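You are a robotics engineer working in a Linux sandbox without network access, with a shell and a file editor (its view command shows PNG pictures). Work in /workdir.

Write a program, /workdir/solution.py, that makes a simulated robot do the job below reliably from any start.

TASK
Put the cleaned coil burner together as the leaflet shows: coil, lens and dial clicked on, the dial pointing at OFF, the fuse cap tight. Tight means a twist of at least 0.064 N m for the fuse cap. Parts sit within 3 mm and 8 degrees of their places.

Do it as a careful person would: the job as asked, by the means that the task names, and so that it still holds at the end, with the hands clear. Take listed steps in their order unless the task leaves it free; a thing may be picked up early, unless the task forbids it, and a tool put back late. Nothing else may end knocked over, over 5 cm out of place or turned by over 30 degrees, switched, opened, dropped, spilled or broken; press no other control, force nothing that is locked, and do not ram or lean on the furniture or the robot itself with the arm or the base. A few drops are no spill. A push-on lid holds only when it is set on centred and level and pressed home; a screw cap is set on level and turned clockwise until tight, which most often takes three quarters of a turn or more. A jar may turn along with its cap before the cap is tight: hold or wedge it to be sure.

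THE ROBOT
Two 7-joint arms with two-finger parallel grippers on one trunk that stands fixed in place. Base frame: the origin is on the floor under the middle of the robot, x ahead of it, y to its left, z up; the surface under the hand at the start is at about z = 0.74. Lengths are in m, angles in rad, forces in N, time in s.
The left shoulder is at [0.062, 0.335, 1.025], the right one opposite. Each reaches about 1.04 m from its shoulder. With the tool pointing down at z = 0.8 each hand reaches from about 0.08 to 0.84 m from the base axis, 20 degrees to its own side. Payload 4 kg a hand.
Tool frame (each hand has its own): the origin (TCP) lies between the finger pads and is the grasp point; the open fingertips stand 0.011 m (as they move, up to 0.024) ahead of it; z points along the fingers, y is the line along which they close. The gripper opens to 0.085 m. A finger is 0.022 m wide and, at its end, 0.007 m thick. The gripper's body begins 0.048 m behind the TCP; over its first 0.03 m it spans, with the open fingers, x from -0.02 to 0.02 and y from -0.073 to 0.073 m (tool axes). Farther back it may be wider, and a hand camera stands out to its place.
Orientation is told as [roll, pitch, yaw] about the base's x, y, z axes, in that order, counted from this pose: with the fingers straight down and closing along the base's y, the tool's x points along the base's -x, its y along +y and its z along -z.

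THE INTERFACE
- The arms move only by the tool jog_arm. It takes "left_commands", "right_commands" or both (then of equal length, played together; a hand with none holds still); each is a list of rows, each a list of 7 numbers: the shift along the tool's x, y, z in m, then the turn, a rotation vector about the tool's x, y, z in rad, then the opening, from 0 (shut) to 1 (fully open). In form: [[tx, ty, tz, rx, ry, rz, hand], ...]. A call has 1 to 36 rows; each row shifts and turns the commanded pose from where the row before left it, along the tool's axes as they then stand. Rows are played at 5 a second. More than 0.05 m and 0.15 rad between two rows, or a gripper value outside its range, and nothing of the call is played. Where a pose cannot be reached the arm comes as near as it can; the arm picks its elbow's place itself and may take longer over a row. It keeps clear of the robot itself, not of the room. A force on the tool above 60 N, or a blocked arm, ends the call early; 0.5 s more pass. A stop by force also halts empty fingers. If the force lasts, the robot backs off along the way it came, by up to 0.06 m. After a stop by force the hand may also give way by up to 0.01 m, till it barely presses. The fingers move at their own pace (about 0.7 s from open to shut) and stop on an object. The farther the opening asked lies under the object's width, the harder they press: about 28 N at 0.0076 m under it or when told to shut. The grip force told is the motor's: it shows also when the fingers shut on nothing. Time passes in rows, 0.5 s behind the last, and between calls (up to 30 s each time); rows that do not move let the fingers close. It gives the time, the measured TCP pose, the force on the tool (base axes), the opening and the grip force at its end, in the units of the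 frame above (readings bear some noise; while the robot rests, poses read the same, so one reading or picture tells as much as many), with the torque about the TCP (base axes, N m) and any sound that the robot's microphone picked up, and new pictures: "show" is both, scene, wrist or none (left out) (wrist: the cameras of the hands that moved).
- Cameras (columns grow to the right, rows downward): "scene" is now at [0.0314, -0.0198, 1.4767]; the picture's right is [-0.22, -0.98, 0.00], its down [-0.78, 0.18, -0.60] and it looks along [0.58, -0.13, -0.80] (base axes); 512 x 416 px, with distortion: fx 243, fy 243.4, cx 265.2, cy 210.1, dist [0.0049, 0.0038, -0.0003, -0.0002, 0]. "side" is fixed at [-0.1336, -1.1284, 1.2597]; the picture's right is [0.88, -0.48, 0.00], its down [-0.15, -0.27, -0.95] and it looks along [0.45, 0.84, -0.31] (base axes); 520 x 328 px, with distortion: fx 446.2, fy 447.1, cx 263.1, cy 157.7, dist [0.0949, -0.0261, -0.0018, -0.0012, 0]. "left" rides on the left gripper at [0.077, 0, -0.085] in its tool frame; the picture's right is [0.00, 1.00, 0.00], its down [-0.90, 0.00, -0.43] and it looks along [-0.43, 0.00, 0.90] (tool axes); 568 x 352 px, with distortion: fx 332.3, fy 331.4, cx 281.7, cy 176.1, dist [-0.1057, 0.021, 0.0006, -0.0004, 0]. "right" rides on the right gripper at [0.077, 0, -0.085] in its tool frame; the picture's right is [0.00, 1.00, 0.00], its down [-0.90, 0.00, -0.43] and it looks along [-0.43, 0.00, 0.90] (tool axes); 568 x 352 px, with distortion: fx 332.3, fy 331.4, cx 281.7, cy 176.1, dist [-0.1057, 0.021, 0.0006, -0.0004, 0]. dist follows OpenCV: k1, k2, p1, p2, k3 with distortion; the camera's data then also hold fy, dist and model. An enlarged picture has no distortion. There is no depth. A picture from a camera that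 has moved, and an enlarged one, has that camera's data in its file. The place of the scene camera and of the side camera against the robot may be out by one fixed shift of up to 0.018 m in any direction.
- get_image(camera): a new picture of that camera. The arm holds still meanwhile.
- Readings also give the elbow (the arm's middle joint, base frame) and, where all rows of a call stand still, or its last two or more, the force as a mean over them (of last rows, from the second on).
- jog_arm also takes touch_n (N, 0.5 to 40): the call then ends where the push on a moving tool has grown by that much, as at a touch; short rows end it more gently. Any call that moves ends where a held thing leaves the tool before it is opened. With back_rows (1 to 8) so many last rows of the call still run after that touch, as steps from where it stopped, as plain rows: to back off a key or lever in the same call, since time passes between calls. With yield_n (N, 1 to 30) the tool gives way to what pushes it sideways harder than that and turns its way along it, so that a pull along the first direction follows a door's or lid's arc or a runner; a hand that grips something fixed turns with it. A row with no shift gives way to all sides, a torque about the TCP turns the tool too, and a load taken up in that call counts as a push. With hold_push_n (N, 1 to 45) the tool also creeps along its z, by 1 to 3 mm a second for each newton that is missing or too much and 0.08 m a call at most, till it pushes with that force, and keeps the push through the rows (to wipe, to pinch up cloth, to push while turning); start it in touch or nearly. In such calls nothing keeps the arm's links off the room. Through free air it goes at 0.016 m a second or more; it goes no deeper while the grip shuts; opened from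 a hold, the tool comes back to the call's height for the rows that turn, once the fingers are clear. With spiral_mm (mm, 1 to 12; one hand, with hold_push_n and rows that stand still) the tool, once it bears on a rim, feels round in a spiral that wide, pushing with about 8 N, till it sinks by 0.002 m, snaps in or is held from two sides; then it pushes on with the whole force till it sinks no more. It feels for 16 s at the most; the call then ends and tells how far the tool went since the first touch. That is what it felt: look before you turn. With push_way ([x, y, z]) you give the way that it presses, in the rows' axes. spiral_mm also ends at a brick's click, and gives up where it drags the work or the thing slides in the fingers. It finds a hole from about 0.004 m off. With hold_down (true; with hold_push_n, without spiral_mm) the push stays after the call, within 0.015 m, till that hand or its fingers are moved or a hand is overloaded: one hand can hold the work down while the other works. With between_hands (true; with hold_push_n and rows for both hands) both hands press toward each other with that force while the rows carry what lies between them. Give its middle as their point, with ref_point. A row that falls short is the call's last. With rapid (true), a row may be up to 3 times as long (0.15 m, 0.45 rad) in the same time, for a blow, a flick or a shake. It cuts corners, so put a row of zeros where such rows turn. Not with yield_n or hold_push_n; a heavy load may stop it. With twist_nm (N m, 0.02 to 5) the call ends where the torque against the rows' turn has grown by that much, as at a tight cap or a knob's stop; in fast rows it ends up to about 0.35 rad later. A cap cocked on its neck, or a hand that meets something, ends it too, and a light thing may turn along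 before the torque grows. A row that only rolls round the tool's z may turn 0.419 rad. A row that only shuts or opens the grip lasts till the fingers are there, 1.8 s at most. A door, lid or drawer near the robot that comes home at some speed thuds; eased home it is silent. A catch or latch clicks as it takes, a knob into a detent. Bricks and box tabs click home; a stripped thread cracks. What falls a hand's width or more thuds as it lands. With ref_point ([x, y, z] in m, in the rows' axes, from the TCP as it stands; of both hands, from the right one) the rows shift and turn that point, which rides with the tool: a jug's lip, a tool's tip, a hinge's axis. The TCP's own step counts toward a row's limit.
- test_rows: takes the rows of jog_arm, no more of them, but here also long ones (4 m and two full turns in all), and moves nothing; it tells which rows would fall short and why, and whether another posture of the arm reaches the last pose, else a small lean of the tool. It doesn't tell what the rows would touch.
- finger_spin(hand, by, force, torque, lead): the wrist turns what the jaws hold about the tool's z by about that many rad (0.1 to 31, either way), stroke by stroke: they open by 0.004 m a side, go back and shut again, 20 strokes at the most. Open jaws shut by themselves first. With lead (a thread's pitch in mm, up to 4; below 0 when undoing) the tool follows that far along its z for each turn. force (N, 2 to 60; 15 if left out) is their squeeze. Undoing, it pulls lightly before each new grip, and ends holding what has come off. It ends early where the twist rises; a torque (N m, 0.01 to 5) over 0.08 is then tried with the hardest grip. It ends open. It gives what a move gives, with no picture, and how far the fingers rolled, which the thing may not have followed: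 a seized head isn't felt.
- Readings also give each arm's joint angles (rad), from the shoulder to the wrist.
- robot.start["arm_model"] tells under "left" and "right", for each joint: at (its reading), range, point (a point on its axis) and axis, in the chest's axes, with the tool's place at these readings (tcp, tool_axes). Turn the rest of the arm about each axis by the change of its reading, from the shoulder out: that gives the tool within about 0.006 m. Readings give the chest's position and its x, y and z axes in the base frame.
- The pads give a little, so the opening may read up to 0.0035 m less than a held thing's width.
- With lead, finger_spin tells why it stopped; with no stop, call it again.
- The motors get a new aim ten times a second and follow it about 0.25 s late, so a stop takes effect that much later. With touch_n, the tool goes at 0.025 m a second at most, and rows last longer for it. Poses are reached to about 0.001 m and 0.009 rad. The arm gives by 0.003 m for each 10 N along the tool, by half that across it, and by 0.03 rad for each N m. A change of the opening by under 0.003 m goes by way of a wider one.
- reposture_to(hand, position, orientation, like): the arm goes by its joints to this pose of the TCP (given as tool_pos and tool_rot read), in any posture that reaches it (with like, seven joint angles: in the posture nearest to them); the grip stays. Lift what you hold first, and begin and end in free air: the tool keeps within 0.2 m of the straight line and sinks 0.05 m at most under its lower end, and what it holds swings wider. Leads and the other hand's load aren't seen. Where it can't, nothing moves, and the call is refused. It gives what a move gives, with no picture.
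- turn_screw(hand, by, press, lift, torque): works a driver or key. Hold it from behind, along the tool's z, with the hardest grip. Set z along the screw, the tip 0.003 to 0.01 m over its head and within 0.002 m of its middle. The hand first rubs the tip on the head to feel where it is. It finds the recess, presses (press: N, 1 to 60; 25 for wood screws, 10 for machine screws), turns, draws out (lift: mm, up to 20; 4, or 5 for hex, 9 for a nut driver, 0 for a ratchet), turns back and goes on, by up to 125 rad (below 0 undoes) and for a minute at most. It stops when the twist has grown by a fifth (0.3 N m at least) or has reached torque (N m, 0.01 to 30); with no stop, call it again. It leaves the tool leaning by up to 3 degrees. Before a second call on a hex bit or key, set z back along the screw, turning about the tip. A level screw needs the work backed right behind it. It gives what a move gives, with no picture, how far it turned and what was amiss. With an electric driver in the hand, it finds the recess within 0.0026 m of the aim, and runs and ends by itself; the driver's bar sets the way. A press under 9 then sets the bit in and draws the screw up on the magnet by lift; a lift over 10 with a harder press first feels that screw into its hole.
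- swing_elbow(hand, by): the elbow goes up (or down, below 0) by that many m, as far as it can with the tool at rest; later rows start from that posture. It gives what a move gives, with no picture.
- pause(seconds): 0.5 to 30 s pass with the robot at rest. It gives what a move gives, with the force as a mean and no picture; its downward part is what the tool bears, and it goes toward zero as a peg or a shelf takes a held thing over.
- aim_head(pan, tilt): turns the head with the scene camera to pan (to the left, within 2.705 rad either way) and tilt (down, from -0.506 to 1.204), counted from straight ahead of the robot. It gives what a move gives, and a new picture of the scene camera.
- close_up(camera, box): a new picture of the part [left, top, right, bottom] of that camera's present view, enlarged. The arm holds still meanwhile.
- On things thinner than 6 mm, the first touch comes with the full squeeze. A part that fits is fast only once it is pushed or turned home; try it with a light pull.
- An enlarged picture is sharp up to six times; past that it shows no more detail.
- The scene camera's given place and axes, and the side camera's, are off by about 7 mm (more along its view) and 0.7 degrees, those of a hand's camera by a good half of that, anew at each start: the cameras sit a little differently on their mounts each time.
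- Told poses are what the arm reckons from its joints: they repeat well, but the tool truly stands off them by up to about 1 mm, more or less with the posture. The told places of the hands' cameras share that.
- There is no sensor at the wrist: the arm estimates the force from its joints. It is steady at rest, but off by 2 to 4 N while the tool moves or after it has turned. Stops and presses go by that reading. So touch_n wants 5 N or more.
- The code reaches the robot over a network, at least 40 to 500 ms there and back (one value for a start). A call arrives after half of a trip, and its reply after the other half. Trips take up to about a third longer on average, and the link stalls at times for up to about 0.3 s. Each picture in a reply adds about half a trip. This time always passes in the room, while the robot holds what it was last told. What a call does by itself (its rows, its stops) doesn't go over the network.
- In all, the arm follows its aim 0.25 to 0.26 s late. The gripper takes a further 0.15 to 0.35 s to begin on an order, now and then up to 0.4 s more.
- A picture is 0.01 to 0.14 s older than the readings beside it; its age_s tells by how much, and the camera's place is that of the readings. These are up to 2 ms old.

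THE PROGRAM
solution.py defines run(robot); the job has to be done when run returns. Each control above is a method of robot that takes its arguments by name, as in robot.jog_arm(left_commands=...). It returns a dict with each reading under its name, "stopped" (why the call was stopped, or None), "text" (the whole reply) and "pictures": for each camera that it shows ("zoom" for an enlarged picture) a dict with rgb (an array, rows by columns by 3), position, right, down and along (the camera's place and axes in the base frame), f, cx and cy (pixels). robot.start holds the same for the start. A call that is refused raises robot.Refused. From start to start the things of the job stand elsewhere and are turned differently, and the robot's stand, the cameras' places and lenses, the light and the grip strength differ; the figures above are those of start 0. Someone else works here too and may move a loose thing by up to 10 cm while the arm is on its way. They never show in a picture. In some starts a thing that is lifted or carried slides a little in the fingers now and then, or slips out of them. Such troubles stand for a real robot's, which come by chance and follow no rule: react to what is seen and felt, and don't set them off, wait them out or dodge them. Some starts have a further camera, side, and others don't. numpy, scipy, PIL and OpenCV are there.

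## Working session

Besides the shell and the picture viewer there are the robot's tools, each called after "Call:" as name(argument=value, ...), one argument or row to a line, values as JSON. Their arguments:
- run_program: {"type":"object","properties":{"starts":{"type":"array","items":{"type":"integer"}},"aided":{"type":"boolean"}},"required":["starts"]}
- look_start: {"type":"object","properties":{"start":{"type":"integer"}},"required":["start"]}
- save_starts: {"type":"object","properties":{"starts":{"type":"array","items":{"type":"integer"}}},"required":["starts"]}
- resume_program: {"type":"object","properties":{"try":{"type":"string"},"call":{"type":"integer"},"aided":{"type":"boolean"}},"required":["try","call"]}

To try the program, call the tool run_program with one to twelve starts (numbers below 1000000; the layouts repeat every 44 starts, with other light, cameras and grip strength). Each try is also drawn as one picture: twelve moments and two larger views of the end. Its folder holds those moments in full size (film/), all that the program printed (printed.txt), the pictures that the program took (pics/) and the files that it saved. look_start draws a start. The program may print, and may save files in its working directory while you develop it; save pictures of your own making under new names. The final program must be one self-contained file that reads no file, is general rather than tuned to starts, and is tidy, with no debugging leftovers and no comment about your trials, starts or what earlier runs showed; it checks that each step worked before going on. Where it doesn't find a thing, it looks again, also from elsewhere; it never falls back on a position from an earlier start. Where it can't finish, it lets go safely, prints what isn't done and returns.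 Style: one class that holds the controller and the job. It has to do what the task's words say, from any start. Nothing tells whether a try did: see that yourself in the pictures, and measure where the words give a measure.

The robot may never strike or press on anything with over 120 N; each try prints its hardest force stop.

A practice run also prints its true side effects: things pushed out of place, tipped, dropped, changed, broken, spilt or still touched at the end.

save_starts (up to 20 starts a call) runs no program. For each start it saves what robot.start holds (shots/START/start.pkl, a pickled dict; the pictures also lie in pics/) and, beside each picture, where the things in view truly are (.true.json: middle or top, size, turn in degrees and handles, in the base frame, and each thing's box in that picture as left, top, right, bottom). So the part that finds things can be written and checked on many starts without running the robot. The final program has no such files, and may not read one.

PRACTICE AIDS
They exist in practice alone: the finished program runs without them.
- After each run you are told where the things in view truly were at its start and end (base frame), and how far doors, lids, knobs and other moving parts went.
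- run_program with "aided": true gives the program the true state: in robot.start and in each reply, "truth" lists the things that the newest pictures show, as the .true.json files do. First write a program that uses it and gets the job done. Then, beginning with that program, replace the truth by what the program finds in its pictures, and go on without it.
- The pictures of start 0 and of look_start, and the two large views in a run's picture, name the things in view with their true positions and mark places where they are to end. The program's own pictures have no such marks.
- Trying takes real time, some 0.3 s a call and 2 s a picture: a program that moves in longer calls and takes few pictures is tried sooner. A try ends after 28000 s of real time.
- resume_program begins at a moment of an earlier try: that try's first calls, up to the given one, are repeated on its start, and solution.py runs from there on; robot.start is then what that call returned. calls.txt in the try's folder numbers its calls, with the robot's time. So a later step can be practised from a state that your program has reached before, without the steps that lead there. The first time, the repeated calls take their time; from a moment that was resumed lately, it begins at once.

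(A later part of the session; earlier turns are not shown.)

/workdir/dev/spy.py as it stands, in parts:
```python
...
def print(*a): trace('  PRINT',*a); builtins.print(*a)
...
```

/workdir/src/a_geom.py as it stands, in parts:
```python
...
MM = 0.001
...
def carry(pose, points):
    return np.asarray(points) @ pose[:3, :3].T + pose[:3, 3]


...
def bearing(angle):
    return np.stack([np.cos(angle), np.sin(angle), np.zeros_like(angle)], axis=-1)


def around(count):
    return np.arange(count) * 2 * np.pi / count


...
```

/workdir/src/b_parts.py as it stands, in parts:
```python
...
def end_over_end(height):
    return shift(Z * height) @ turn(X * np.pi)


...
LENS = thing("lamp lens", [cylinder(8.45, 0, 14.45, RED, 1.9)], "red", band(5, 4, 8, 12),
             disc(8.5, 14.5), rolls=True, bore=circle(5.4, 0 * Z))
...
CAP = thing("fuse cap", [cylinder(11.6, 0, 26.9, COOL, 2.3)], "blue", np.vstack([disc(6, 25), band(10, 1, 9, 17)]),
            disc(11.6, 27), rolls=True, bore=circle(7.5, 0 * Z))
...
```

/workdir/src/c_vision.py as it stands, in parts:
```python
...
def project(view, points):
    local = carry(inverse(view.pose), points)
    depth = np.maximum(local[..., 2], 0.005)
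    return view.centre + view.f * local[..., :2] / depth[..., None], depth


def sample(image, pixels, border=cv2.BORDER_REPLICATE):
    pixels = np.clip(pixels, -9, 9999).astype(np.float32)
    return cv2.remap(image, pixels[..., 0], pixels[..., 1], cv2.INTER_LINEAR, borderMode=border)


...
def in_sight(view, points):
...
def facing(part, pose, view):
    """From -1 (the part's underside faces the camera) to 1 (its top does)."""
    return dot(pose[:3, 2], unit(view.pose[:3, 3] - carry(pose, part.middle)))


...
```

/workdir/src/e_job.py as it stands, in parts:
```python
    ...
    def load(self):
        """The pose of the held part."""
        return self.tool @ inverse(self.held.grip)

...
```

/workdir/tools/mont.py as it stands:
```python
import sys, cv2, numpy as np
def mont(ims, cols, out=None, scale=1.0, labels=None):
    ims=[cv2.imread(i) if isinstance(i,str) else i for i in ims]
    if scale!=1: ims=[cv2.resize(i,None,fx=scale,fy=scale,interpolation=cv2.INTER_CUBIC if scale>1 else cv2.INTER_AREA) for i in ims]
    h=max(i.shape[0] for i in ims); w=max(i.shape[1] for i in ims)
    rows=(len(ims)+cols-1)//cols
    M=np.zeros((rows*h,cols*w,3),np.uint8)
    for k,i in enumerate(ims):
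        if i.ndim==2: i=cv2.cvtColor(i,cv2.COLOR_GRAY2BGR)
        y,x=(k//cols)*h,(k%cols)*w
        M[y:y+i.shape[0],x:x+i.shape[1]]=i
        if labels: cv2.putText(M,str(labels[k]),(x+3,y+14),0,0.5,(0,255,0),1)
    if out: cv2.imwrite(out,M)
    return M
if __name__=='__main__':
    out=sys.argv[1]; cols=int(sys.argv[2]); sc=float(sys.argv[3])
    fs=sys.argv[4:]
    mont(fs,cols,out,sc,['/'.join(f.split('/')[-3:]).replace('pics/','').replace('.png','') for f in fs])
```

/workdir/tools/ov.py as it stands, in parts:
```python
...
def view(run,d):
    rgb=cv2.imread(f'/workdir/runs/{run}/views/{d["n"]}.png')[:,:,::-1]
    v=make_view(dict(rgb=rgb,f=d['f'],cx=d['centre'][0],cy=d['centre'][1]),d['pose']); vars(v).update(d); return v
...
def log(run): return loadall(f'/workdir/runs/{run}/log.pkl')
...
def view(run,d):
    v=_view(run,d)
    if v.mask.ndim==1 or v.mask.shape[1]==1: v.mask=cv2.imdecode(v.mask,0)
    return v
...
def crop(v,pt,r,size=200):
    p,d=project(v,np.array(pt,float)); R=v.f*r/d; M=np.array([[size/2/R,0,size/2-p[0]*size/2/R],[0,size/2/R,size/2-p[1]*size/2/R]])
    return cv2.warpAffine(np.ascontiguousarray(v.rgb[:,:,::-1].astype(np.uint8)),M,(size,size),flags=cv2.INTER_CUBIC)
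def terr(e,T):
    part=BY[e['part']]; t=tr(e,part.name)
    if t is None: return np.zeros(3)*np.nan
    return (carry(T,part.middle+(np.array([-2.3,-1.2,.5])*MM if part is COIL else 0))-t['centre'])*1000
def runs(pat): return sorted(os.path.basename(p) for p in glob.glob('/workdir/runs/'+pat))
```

```bash
cd /workdir && cat dev/spy.py dev/only.py dev/cfg.py; for f in tools/b.sh tools/ed.py tools/s.sh tools/ov.py tools/v1.py tools/t2.py tools/t6.py; do echo "### $f"; cat $f; done; ls runs
```

```text
# ---- development logging
import pickle, builtins, traceback, sys, time, os
np.set_printoptions(precision=2,suppress=True,linewidth=200)
def trace(*a):
    with open('trace.txt','a') as f: builtins.print(*a,file=f)
def ps(T): return 'None' if T is None else f"[{T[0,3]*1000:.1f} {T[1,3]*1000:.1f} {T[2,3]*1000:.1f} h{heading(T)/DEG:.1f} t{tilt(T)/DEG:.1f}]"
TRUTH={}; STATE=SimpleNamespace(n=0,k=0)
def terr(part,T):
    t=TRUTH.get({'burner':'coil burner'}.get(part.name,part.name))
    if t is None or T is None: return '-'
    m=part.middle+(np.array([-2.3,-2.2,.5])*MM if part is COIL else 0)
    e=(carry(T,m)-t['centre'])*1000
    return f"err({e[0]:.1f} {e[1]:.1f} {e[2]:.1f} t{t['tilt']}"+(f" h{wrap(heading(T)-(t['yaw']+90)*DEG)/DEG:.0f}" if part.headings>1 or part is DIAL else '')+')'
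class Spy:
    def __init__(s,r): s.r=r; s.start=r.start; s.Refused=r.Refused; s.see(r.start); os.makedirs('views',exist_ok=True)
    def see(s,r):
        for t in r.get('truth') or []:
            o=TRUTH.get(t['name']); TRUTH[t['name']]=t
            if o and (np.abs(np.subtract(o['centre'],t['centre'])).max()>.0011 or abs(o.get('tilt',0)-t.get('tilt',0))>1 or abs(o.get('yaw',0)-t.get('yaw',0))>1): trace('      TRUTH',t['name'],t['centre'],t.get('yaw'),t.get('tilt'),t.get('foot_top_z'))
    def __getattr__(s,name):
        def f(**kw):
            who='<'.join(x.name for x in traceback.extract_stack()[::-1][1:10] if x.name not in('act','play','move','run','job','f','<module>','<lambda>','<listcomp>','<genexpr>','main','assemble','w','_run_code','_run_module_as_main'))[:30]
            try: r=getattr(s.r,name)(**kw)
            except s.r.Refused as e: trace('REFUSED',name,str(kw)[:200],e); raise
            STATE.n+=1; s.see(r)
            h=kw.get('hand') or next((h for h in HANDS if h+'_commands' in kw),None) or getattr(s.__dict__.get('last'),'h',None)
            if h and h+'_tool_pos' in r:
                s.last=SimpleNamespace(h=h)
                extra=[l for l in r['text'].split('\n') if not l.startswith(('left_','right_','chest','head','clock','left joints','right joints'))]
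                o={k:v for k,v in kw.items() if 'commands' not in k and k not in('hand','position','orientation','like')}
                trace(STATE.n,who,f"t{r['clock']}",h[0],np.round(np.array(r[h+'_tool_pos'])*1000,1).tolist(),r[h+'_tool_rot'],'F',r[h+'_wrist_force'],'o',r[h+'_opening'],r[h+'_grasp_force'],'q',np.round(r[h+'_joint angles'],1)[2:].tolist(),o or '',str(extra or r['stopped'] or '').replace("the force on the tool changed by as much as was asked; the commanded pose now lies on the row's line, as far along as the tool got",'TOUCH'))
            else: trace(STATE.n,who,name,kw.get('camera',''),r['text'][:300].replace('\n',' | ') if name=='test_rows' else '')
            return r
        return f
_mv=make_view
def make_view(picture,pose):
    v=_mv(picture,pose); v.n=STATE.n; cv2.imwrite(f'views/{v.n}.png',np.asarray(picture['rgb'])[:,:,::-1]); return v
def vd(v): return {k:(cv2.imencode('.png',x)[1] if k=='mask' else x) for k,x in vars(v).items() if k not in('rgb','tones')}
def dump(kind,**kw):
    with open('log.pkl','ab') as f: pickle.dump(dict(kind=kind,n=STATE.n,truth=dict(TRUTH),**kw),f)
_rec=recognise
def recognise(part,guess,view):
    t=time.time(); r=_rec(part,guess,view); trace('  REC',view.n,part.name,ps(r[0]),f'{r[1]:.2f}',terr(part,r[0]),f'{time.time()-t:.1f}s'); dump('rec',part=part.name,guess=guess,view=vd(view),out=r); return r
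_cand=BurnerAssembly.candidates
def w(self,part,view,spot,radius):
    dump('cand',part=part.name,view=vd(view),spot=spot,radius=radius,places=dict(self.places)); return _cand(self,part,view,spot,radius)
BurnerAssembly.candidates=w
_dis=distinct
def distinct(part,found,count):
    r=_dis(part,found,count)
    if count==3: trace('  CAND',part.name,*[f"{s:.2f} {terr(part,p)}" for s,p in r])
    return r
_fit=fit; LAST=[]
def fit(model,pose,views,slack,reach=3*MM,axes=np.eye(3)):
    r=_fit(model,pose,views,slack,reach,axes); LAST.append((pose,views[0],r)); del LAST[:-40]; return r
def hook(name,after):
    g=getattr(BurnerAssembly,name)
    def w(self,*a,**k):
        LAST.clear(); r=None; t=time.time()
        try: r=g(self,*a,**k); return r
        finally:
            try: after(self,r,time.time()-t,*a)
            except Exception as e: trace('hook',name,repr(e))
    setattr(BurnerAssembly,name,w)
def h_grip(s,r,dt):
    p=s.held.part; e,v,o=LAST[0]; T=v.tool@inverse(s.held.grip); d=change_between(inverse(v.tool)@e,inverse(s.held.grip))*1000
    trace('  GRIP',v.n,p.name,f'{o[1]:.2f}/{max(x[2][1] for x in LAST):.2f}',np.round(d,1).tolist(),terr(p,T)); dump('grip',part=p.name,guess=e,view=vd(v),out=(T,o[1]))
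def h_burner(s,r,dt):
    e,v,o=LAST[-1]; trace('  BURN',v.n,f'{o[1]:.2f}',terr(BURNER,o[0])); dump('burner',part='burner',guess=e,view=vd(v),out=o)
def h_sits(s,r,dt,p):
    e,v,o=next((x for x in LAST if x[2][0] is r),max(LAST,key=lambda x:x[2][1])); trace('  SITS',v.n,p.name,bool(s.is_home(p,r)),f'{o[1]:.2f}',ps(inverse(s.burner@p.seat)@o[0]),'seat',terr(p,s.burner@p.seat)); dump('sits',part=p.name,guess=s.burner@p.seat,view=vd(v),out=o)
def h_plan(s,r,dt,p,pose,var):
    trace('  PLAN',p.name,*([r.hand,f'cost {r.cost:.2f} seat {r.to_seat}']+[f'yaw {hand_yaw(T):.2f} tilt {np.pi-tilt(T):.2f}' for T in (r.origin@r.grip,r.goal@r.grip)] if r else ['none']),f'{dt:.1f}s')
hook('sight_grip',h_grip); hook('sight_burner',h_burner); hook('seen_on_seat',h_sits); hook('plan',h_plan)
hook('push_tray',lambda s,r,dt,t: trace('  PUSH',f'{t*1000:.0f} ok {r} slid {(LAST[-1][2][0][:3,3]-LAST[0][2][0][:3,3])*1000} {LAST[-1][2][1]:.2f}',ps(inverse(s.burner)@s.load),terr(TRAY,s.load)))
hook('lower_on',lambda s,r,dt: trace('  LOWERED',s.held.part.name,ps(inverse(s.burner)@s.load),'snap',s.snapped))
_mea=measure
def measure(part,pose,view,reach):
    r=_mea(part,pose,view,reach)
    if sys._getframe(1).f_code.co_name in('pick','hover'): trace('  HOVER',view.n,part.name,f'{r[1]:.2f}',f't{tilt(r[0])/DEG:.0f}',terr(part,r[0])); dump('hover',part=part.name,guess=pose,view=vd(view),out=r)
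    return r
def print(*a): trace('  PRINT',*a); builtins.print(*a)
def final():
    b=TRUTH.get('coil burner')
    if b:
        B=shift([*b['centre'][:2],b['foot_top_z'][0]])@turn(Z*(b['yaw']+90)*DEG)
        trace('  FINAL',*[p.name.split()[-1]+terr(p,B@p.seat)[3:] for p in PARTS])
def run(robot):
    try: BurnerAssembly(Spy(robot)).assemble()
    except Exception: trace('  CRASH',traceback.format_exc()); raise
    final()
_sf=BurnerAssembly.sight_fingers
def w(self):
    r=_sf(self); trace('  CAL',self.hand,f'{r[1]:.2f}',change_between(np.eye(4),r[0])*1000); return r
BurnerAssembly.sight_fingers=w

# dev: fit only some parts, chosen by start number
N=int(os.getcwd().rsplit('start',1)[1].split('_')[0].split('/')[0])
_inst=BurnerAssembly.install
def w(self,part):
    if part.name.split()[-1] in ONLY.get(N,ONLY.get(None,'bowl ring coil tray dial lens fuse cap')).split(): _inst(self,part)
BurnerAssembly.install=w
_cs=BurnerAssembly.check_seats
BurnerAssembly.check_seats=lambda s,parts: _cs(s,parts) if len(parts)==1 else []
ONLY={14:'cap',16:'cap',10:'dial fuse',18:'dial fuse',19:'dial lens',2:'coil tray'}
### tools/b.sh
#!/bin/sh
cd /workdir; cat src/[a-z]_*.py dev/spy.py "$@" > solution.py; python3 -m pyflakes solution.py 2>/dev/null | grep -v redefinition; python3 -c "import ast;ast.parse(open('/workdir/solution.py').read())"; date
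### tools/ed.py
def sub(f,a,b):
    f='/workdir/src/'+{'a':'a_geom','b':'b_parts','c':'c_vision','z':'c_zarm','d':'d_robot','e':'e_job'}[f]+'.py' if len(f)==1 else f
    s=open(f).read(); assert s.count(a)==1,(f,s.count(a),a); open(f,'w').write(s.replace(a,b,1))
def func(f,name,new):
    """replace def name (method or function) by new text"""
    import re
    f='/workdir/src/'+{'a':'a_geom','b':'b_parts','c':'c_vision','z':'c_zarm','d':'d_robot','e':'e_job'}[f]+'.py'
    L=open(f).read().split('\n'); i=next(k for k,l in enumerate(L) if re.match(r' *def '+name+r'\(',l)); ind=len(L[i])-len(L[i].lstrip())
    j=i+1
    while j<len(L) and (not L[j].strip() or len(L[j])-len(L[j].lstrip())>ind): j+=1
    while not L[j-1].strip(): j-=1
    if not new.strip():
        while j<len(L) and not L[j].strip(): j+=1
        L[i:j]=[]
    else: L[i:j]=new.strip('\n').split('\n')
    open(f,'w').write('\n'.join(L))
### tools/s.sh
#!/bin/sh
# s.sh run from to  : compact trace between call numbers
awk -v a=$2 -v b=$3 '/^[0-9]/{n=$1} n>=a&&n<=b' runs/$1/trace.txt | grep -v "close_up\|test_rows  every" | grep -v "${4:-ZZZZ}" | sed -E "s/^([0-9]+ [a-z_]+(<[a-z_]+)?)[^ ]*/\1/; s/\{'touch_n': ([0-9]+)\}/T\1/; s/stopped in row ([0-9]+) \([a-z ]*\): /r\1 /; s/, /,/g; s/^ +TRUTH/   T/" | { if [ -z "$Q" ]; then sed 's/ q \[[^]]*\]//'; else cat; fi; } | cut -c1-${W:-200}
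### tools/ov.py
import sys,pickle,glob,os
sys.path.insert(0,'/workdir/tools')
from mont import mont
exec(''.join(open(f).read() for f in sorted(glob.glob('/workdir/src/[a-z]_*.py'))))
np.set_printoptions(precision=2,suppress=True,linewidth=200)
def ps(T): return f"[{T[0,3]*1000:.1f} {T[1,3]*1000:.1f} {T[2,3]*1000:.1f} h{heading(T)/DEG:.1f} t{tilt(T)/DEG:.1f}]"
def loadall(f):
    out=[]
    with open(f,'rb') as fh:
        while True:
            try: out.append(pickle.load(fh))
            except EOFError: return out
def fits(run): return loadall(f'/workdir/runs/{run}/fits.pkl')
def view(run,d):
    rgb=cv2.imread(f'/workdir/runs/{run}/views/{d["n"]}.png')[:,:,::-1]
    v=make_view(dict(rgb=rgb,f=d['f'],cx=d['centre'][0],cy=d['centre'][1]),d['pose']); vars(v).update(d); return v
def draw(v,model,pose,im=None,col=(0,255,0)):
    im=np.ascontiguousarray(v.rgb[:,:,::-1].astype(np.uint8)) if im is None else im
    e=outline(model,pose,v.pose[:3,3]); p=project(v,e.point[in_sight(v,e.point)])[0]
    for x,y in p: im[int(round(y)),int(round(x))]=col
    return im
def log(run): return loadall(f'/workdir/runs/{run}/log.pkl')
_view=view
def view(run,d):
    v=_view(run,d)
    if v.mask.ndim==1 or v.mask.shape[1]==1: v.mask=cv2.imdecode(v.mask,0)
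    return v
BY={p.name:p for p in PARTS+(BURNER,)}
def tr(e,name): return e['truth'].get({'burner':'coil burner'}.get(name,name))
def crop(v,pt,r,size=200):
    p,d=project(v,np.array(pt,float)); R=v.f*r/d; M=np.array([[size/2/R,0,size/2-p[0]*size/2/R],[0,size/2/R,size/2-p[1]*size/2/R]])
    return cv2.warpAffine(np.ascontiguousarray(v.rgb[:,:,::-1].astype(np.uint8)),M,(size,size),flags=cv2.INTER_CUBIC)
def terr(e,T):
    part=BY[e['part']]; t=tr(e,part.name)
    if t is None: return np.zeros(3)*np.nan
    return (carry(T,part.middle+(np.array([-2.3,-1.2,.5])*MM if part is COIL else 0))-t['centre'])*1000
def runs(pat): return sorted(os.path.basename(p) for p in glob.glob('/workdir/runs/'+pat))
### tools/v1.py
# v1.py run:n run:n ...  -> v/a.png with the fitted outline
exec(open('/workdir/tools/ov.py').read())
ims=[]; L={}
for a in sys.argv[1:]:
    run,n=a.split(':'); L.setdefault(run,log(run))
    es=[e for e in L[run] if e['view']['n']==int(n) and 'out' in e]
    if es: e=es[-1]; v=view(run,e['view']); p=BY[e['part']]; im=draw(v,{'grip':p.whole,'sits':p.fitted}.get(e['kind'],p.model if upright(e['out'][0]) else p.whole),e['out'][0])
    else: im=cv2.imread(f'/workdir/runs/{run}/views/{n}.png')
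    im=cv2.resize(im,(568,352)) if im.shape[1]!=568 else im
    cv2.putText(im,a,(4,14),0,.45,(0,255,255)); ims.append(im)
if len(ims)%2 and len(ims)>1: ims.append(ims[0]*0)
cv2.imwrite('/workdir/v/a.png',np.vstack([np.hstack(ims[i:i+2]) for i in range(0,len(ims),2)]))
### tools/t2.py
# offline planner check on all saved layouts
exec(open('/workdir/tools/ov.py').read())
import json,time
def layout(n):
    T={}
    for f in glob.glob(f'/workdir/shots/{n}/pics/*.true.json'):
        for t in json.load(open(f))['things']: T[t['name']]=t
    P={}
    for p in PARTS+(BURNER,):
        t=T.get({'burner':'coil burner'}.get(p.name,p.name))
        if not t: continue
        R=turn(Z*(t['yaw']+90)*DEG*(p.headings>1 or p is DIAL))
        R=turn(-Y*t['tilt']*DEG)@R
        P[p.name]=shift(t['centre'])@R@shift(-p.middle)
    P.setdefault('fuse',P['burner']@shift([-.171,-.135,0]))
    return P
class A(BurnerAssembly):
    def __init__(s): s.fitted=[]; s.chance=np.random.default_rng(0); s.hand='left'
    def tool_of(s,h): return parking_pose(h)
    def can_pass(s,h,g): return True
def show(r): return f"{r.part.name.split()[-1]}:{r.hand[0]}{r.cost:.1f}{'' if r.to_seat else '!'}"+''.join(f"({hand_yaw(T):.1f}"+(f",{np.pi-tilt(T):.1f})" if tilt(T)<3.1 else ')') for T in (r.origin@r.grip,r.goal@r.grip))
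if __name__=='__main__':
  for n in range(20):
    if n==6: continue
    a=A(); a.places=layout(n); out=[]; t=time.time()
    for p in PARTS:
        if p is COIL: a.hand='right'
        if p.name in a.places:
            try:
                r=a.plan(p,a.places[p.name],0); a.hand=r.hand
                if r.cost>.25: out.append(show(r))
            except RuntimeError: out.append(p.name+' NONE')
        a.fitted.append(p.name)
    print(n,*out,f'{time.time()-t:.0f}s')
### tools/t6.py
exec(open('/workdir/tools/ov.py').read())
R={True:[],False:[]}
for run in runs('01[012]*'):
    for e in log(run):
        if e['kind'] in('rec','hover') and e['part']==CAP.name and e['out'][1]>.7:
            v=view(run,e['view']); T=e['out'][0]; f=facing(CAP,T,v); T=T if f>0 else T@end_over_end(CAP.height)
            if abs(f)<.2: continue
            a,b=(np.median(sample(v.tones[...,0],project(v,carry(T,r))[0][None])) for r in (disc(5.5,27),disc(10,27,inner=9)))
            R[bool(a/b<.8)].append((round(float(a/b),2),round(abs(f),2),crop(v,carry(T,CAP.middle),.022,90)))
for k in R: print(k,sorted(r[:2] for r in R[k]))
ims=[r[2] for r in sorted(R[True]+R[False],key=lambda r:r[0])]; ims+=[ims[0]*0]*(-len(ims)%12)
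cv2.imwrite('v/a.png',np.vstack([np.hstack(ims[i:i+12]) for i in range(0,len(ims),12)]))
002_start0
003_start9
004_start9
005_start53
005_start9
005_start97
006_start9
007_start0
008_start0
008_start44
008_start88
009_start44
010_start10
010_start14
010_start16
010_start18
010_start19
010_start5
011_start0
011_start1
011_start2
011_start3
012_start10
012_start14
012_start16
012_start18
012_start19
012_start2
```

```bash
cd /workdir && cat > tools/t7.py <<'EOF'
import json,glob,numpy as np
from collections import defaultdict
np.set_printoptions(precision=3,suppress=True,linewidth=200)
D=defaultdict(list)
for n in range(20):
    T={}
    for f in glob.glob(f'/workdir/shots/{n}/pics/*.true.json'):
        for t in json.load(open(f))['things']: T[t['name']]=t
    if 'coil burner' not in T: continue
    b=np.array(T['coil burner']['centre'])*[1,1,0]
    for k,t in T.items(): D[k].append([*(np.array(t['centre'])-b),t.get('foot_top_z',[0,0])[1],t.get('tilt',0)])
for k,v in D.items():
    v=np.array(v); print(f'{k:22}',len(v),'min',v.min(0),'max',v.max(0))
EOF
python3 tools/t7.py
```

```text
drip bowl              19 min [-0.195  0.172  0.759  0.769  0.   ] max [-0.132  0.251  0.759  0.769  0.   ]
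trim ring              19 min [0.007 0.174 0.755 0.761 0.   ] max [0.041 0.238 0.755 0.761 0.   ]
crumb tray             19 min [-0.2   -0.275  0.762  0.774  0.   ] max [-0.096 -0.184  0.762  0.774  0.   ]
heating coil           19 min [ 0.017 -0.254  0.76   0.769  0.   ] max [ 0.066 -0.162  0.76   0.769  0.   ]
heat dial              19 min [-0.239 -0.028  0.75   0.76   0.   ] max [-0.15   0.041  0.76   0.776 33.   ]
lamp lens              19 min [-0.247  0.031  0.747  0.755  0.   ] max [-0.041  0.144  0.757  0.765  0.   ]
fuse cap               19 min [-0.254 -0.119  0.751  0.765  0.   ] max [-0.071 -0.014  0.763  0.777 90.   ]
sesame tin             17 min [ 0.054 -0.364  0.759  0.778  0.   ] max [ 0.054 -0.364  0.759  0.778  0.   ]
starch packet          13 min [-0.031 -0.407  0.758  0.776  0.   ] max [-0.031 -0.407  0.758  0.776  0.   ]
ginger tin             7 min [ 0.059 -0.444  0.76   0.78   0.   ] max [ 0.059 -0.444  0.76   0.78   0.   ]
mirin flask            14 min [-0.111 -0.409  0.756  0.773  0.   ] max [-0.111 -0.409  0.756  0.773  0.   ]
coil burner            19 min [0.    0.    0.784 0.818 0.   ] max [0.    0.    0.784 0.818 0.   ]
tamari flask           10 min [-0.186 -0.409  0.756  0.773  0.   ] max [-0.186 -0.409  0.756  0.773  0.   ]
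bamboo board           17 min [-0.051  0.     0.752  0.764  0.   ] max [-0.051  0.     0.752  0.764  0.   ]
brown carton left top flap 2 min [-0.006 -0.579  0.748  0.     0.   ] max [-0.006 -0.579  0.748  0.     0.   ]
white cruet            15 min [0.164 0.215 0.778 0.816 0.   ] max [0.164 0.215 0.778 0.816 0.   ]
fuse                   17 min [-0.171 -0.135  0.766  0.782  0.   ] max [-0.171 -0.135  0.766  0.782  0.   ]
green teacup           11 min [0.172 0.135 0.773 0.806 0.   ] max [0.172 0.135 0.773 0.806 0.   ]
yellow shaker          11 min [0.159 0.285 0.766 0.793 0.   ] max [0.159 0.285 0.766 0.793 0.   ]
dinner tray            7 min [-0.108  0.48   0.749  0.758  0.   ] max [-0.108  0.48   0.749  0.758  0.   ]
blue napkin            4 min [0.092 0.45  0.761 0.    0.   ] max [0.092 0.45  0.761 0.    0.   ]
burner leaflet         3 min [ 0.319 -0.091  0.873  1.005  0.   ] max [ 0.322 -0.062  0.873  1.005  0.   ]
```

```bash
cd /workdir && ls runs/012_start14 runs/012_start14/film | head -40; python3 - <<'EOF'
import cv2,glob,numpy as np
ims=[cv2.imread(f'/workdir/shots/{n}/pics/000_scene.png') for n in (14,16,3,7)]
ims=[cv2.resize(i,(640,520)) for i in ims]
cv2.imwrite('/workdir/v/a.png',np.vstack([np.hstack(ims[:2]),np.hstack(ims[2:])]))
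EOF
```

```text
runs/012_start14:
calls.txt
film
film.png
log.pkl
pics
printed.txt
solution.py
trace.txt
views

runs/012_start14/film:
00_0s.png
01_22s.png
02_78s.png
03_107s.png
04_145s.png
05_192s.png
06_255s.png
07_345s.png
08_441s.png
09_554s.png
10_690s.png
11_822s.png
```

View /workdir/v/a.png

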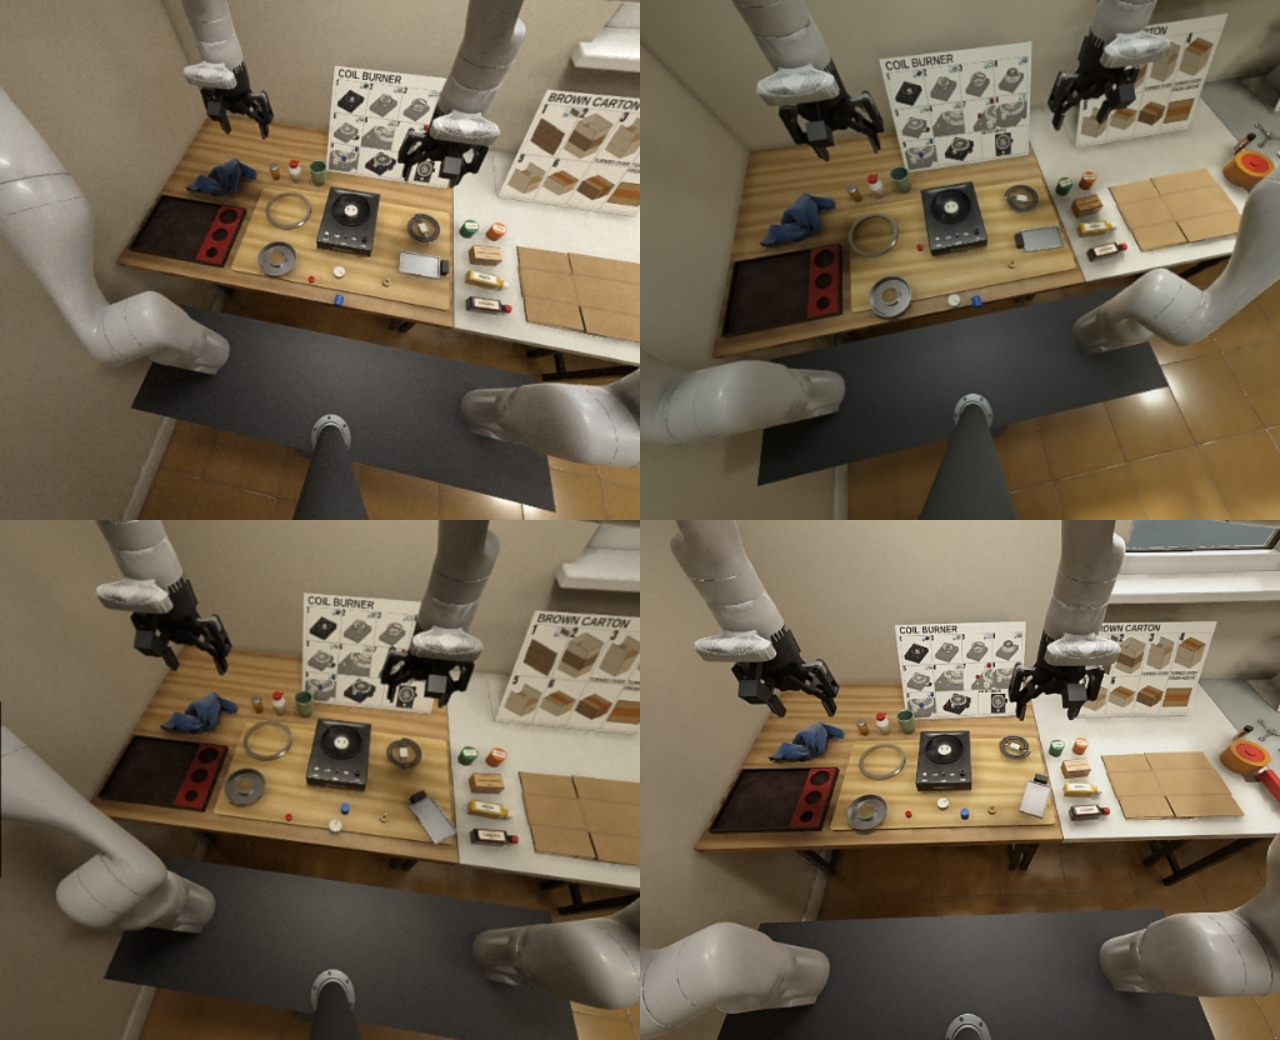

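```bash
cd /workdir && cat > tools/t6.py <<'EOF'
exec(open('/workdir/tools/ov.py').read())
part={'cap':CAP,'lens':LENS}[sys.argv[1]]; ri,ro=map(float,sys.argv[2:4])
R=[]
for run in runs(sys.argv[4] if len(sys.argv)>4 else '01*'):
    if not os.path.exists(f'runs/{run}/log.pkl'): continue
    for e in log(run):
        if e['kind'] in('rec','hover') and e['part']==part.name and e['out'][1]>.6 and np.abs(terr(e,e['out'][0])).max()<8:
            v=view(run,e['view']); T=e['out'][0]; f=facing(part,T,v); T=T if f>0 else T@end_over_end(part.height)
            if abs(f)<.2: continue
            P=[carry(T,r*MM*bearing(around(36))+Z*part.height) for r in (ri,ro)]
            ok=in_sight(v,P[0])&in_sight(v,P[1])
            a,b=(np.log(sample(v.tones[...,0],project(v,p[ok])[0][None])[0]+5) for p in P)
            d=np.abs(a-b)
            R.append((round(float(np.percentile(d,70)),2),round(abs(float(f)),2),crop(v,carry(T,part.middle),part.size*1.25,90)))
R.sort(key=lambda r:r[0]); print([r[:2] for r in R])
ims=[cv2.putText(r[2],f'{r[0]:.2f}',(2,12),0,.4,(0,255,255)) for r in R]; ims+=[ims[0]*0]*(-len(ims)%12)
cv2.imwrite(f'v/{sys.argv[1]}.png',np.vstack([np.hstack(ims[i:i+12]) for i in range(0,len(ims),12)]))
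EOF
OMP_NUM_THREADS=1 python3 tools/t6.py cap 6.3 9.2; OMP_NUM_THREADS=1 python3 tools/t6.py lens 4.3 6.5
```

```text
[(0.02, 0.95), (0.03, 0.94), (0.03, 0.94), (0.03, 0.86), (0.04, 0.95), (0.04, 0.94), (0.04, 0.85), (0.05, 0.49), (0.06, 0.49), (0.06, 0.26), (0.06, 0.49), (0.07, 0.94), (0.07, 0.94), (0.07, 0.48), (0.07, 0.49), (0.08, 0.5), (0.08, 0.49), (0.08, 0.49), (0.08, 0.5), (0.09, 0.3), (0.09, 0.48), (0.09, 0.26), (0.09, 0.25), (0.1, 0.78), (0.1, 0.26), (0.15, 0.29), (0.2, 0.24), (0.28, 0.49), (0.31, 0.49), (0.31, 0.48), (0.31, 0.49), (0.32, 0.49), (0.33, 0.49), (0.34, 0.49), (0.35, 0.49), (0.35, 0.49), (0.35, 0.5), (0.36, 0.51), (0.44, 0.32), (0.84, 0.26), (0.85, 0.26), (0.87, 0.26), (0.87, 0.25), (0.9, 0.26), (0.95, 0.94), (0.96, 0.94), (0.98, 0.94), (1.0, 0.94), (1.02, 0.94), (1.04, 0.8), (1.04, 0.94), (1.13, 0.93), (1.15, 0.93), (1.33, 0.59), (1.34, 0.9), (1.38, 0.87), (1.45, 0.6), (1.5, 0.61), (1.51, 0.61), (1.63, 0.65), (1.66, 0.88), (1.75, 0.61), (1.78, 0.61), (1.92, 0.61)]
[(0.06, 0.94), (0.06, 0.94), (0.06, 0.86), (0.06, 0.86), (0.07, 0.94), (0.07, 0.94), (0.1, 0.94), (0.11, 0.94), (0.11, 0.94), (0.12, 0.94), (0.14, 0.93), (0.15, 0.94), (0.24, 0.86), (0.33, 0.84)]
```

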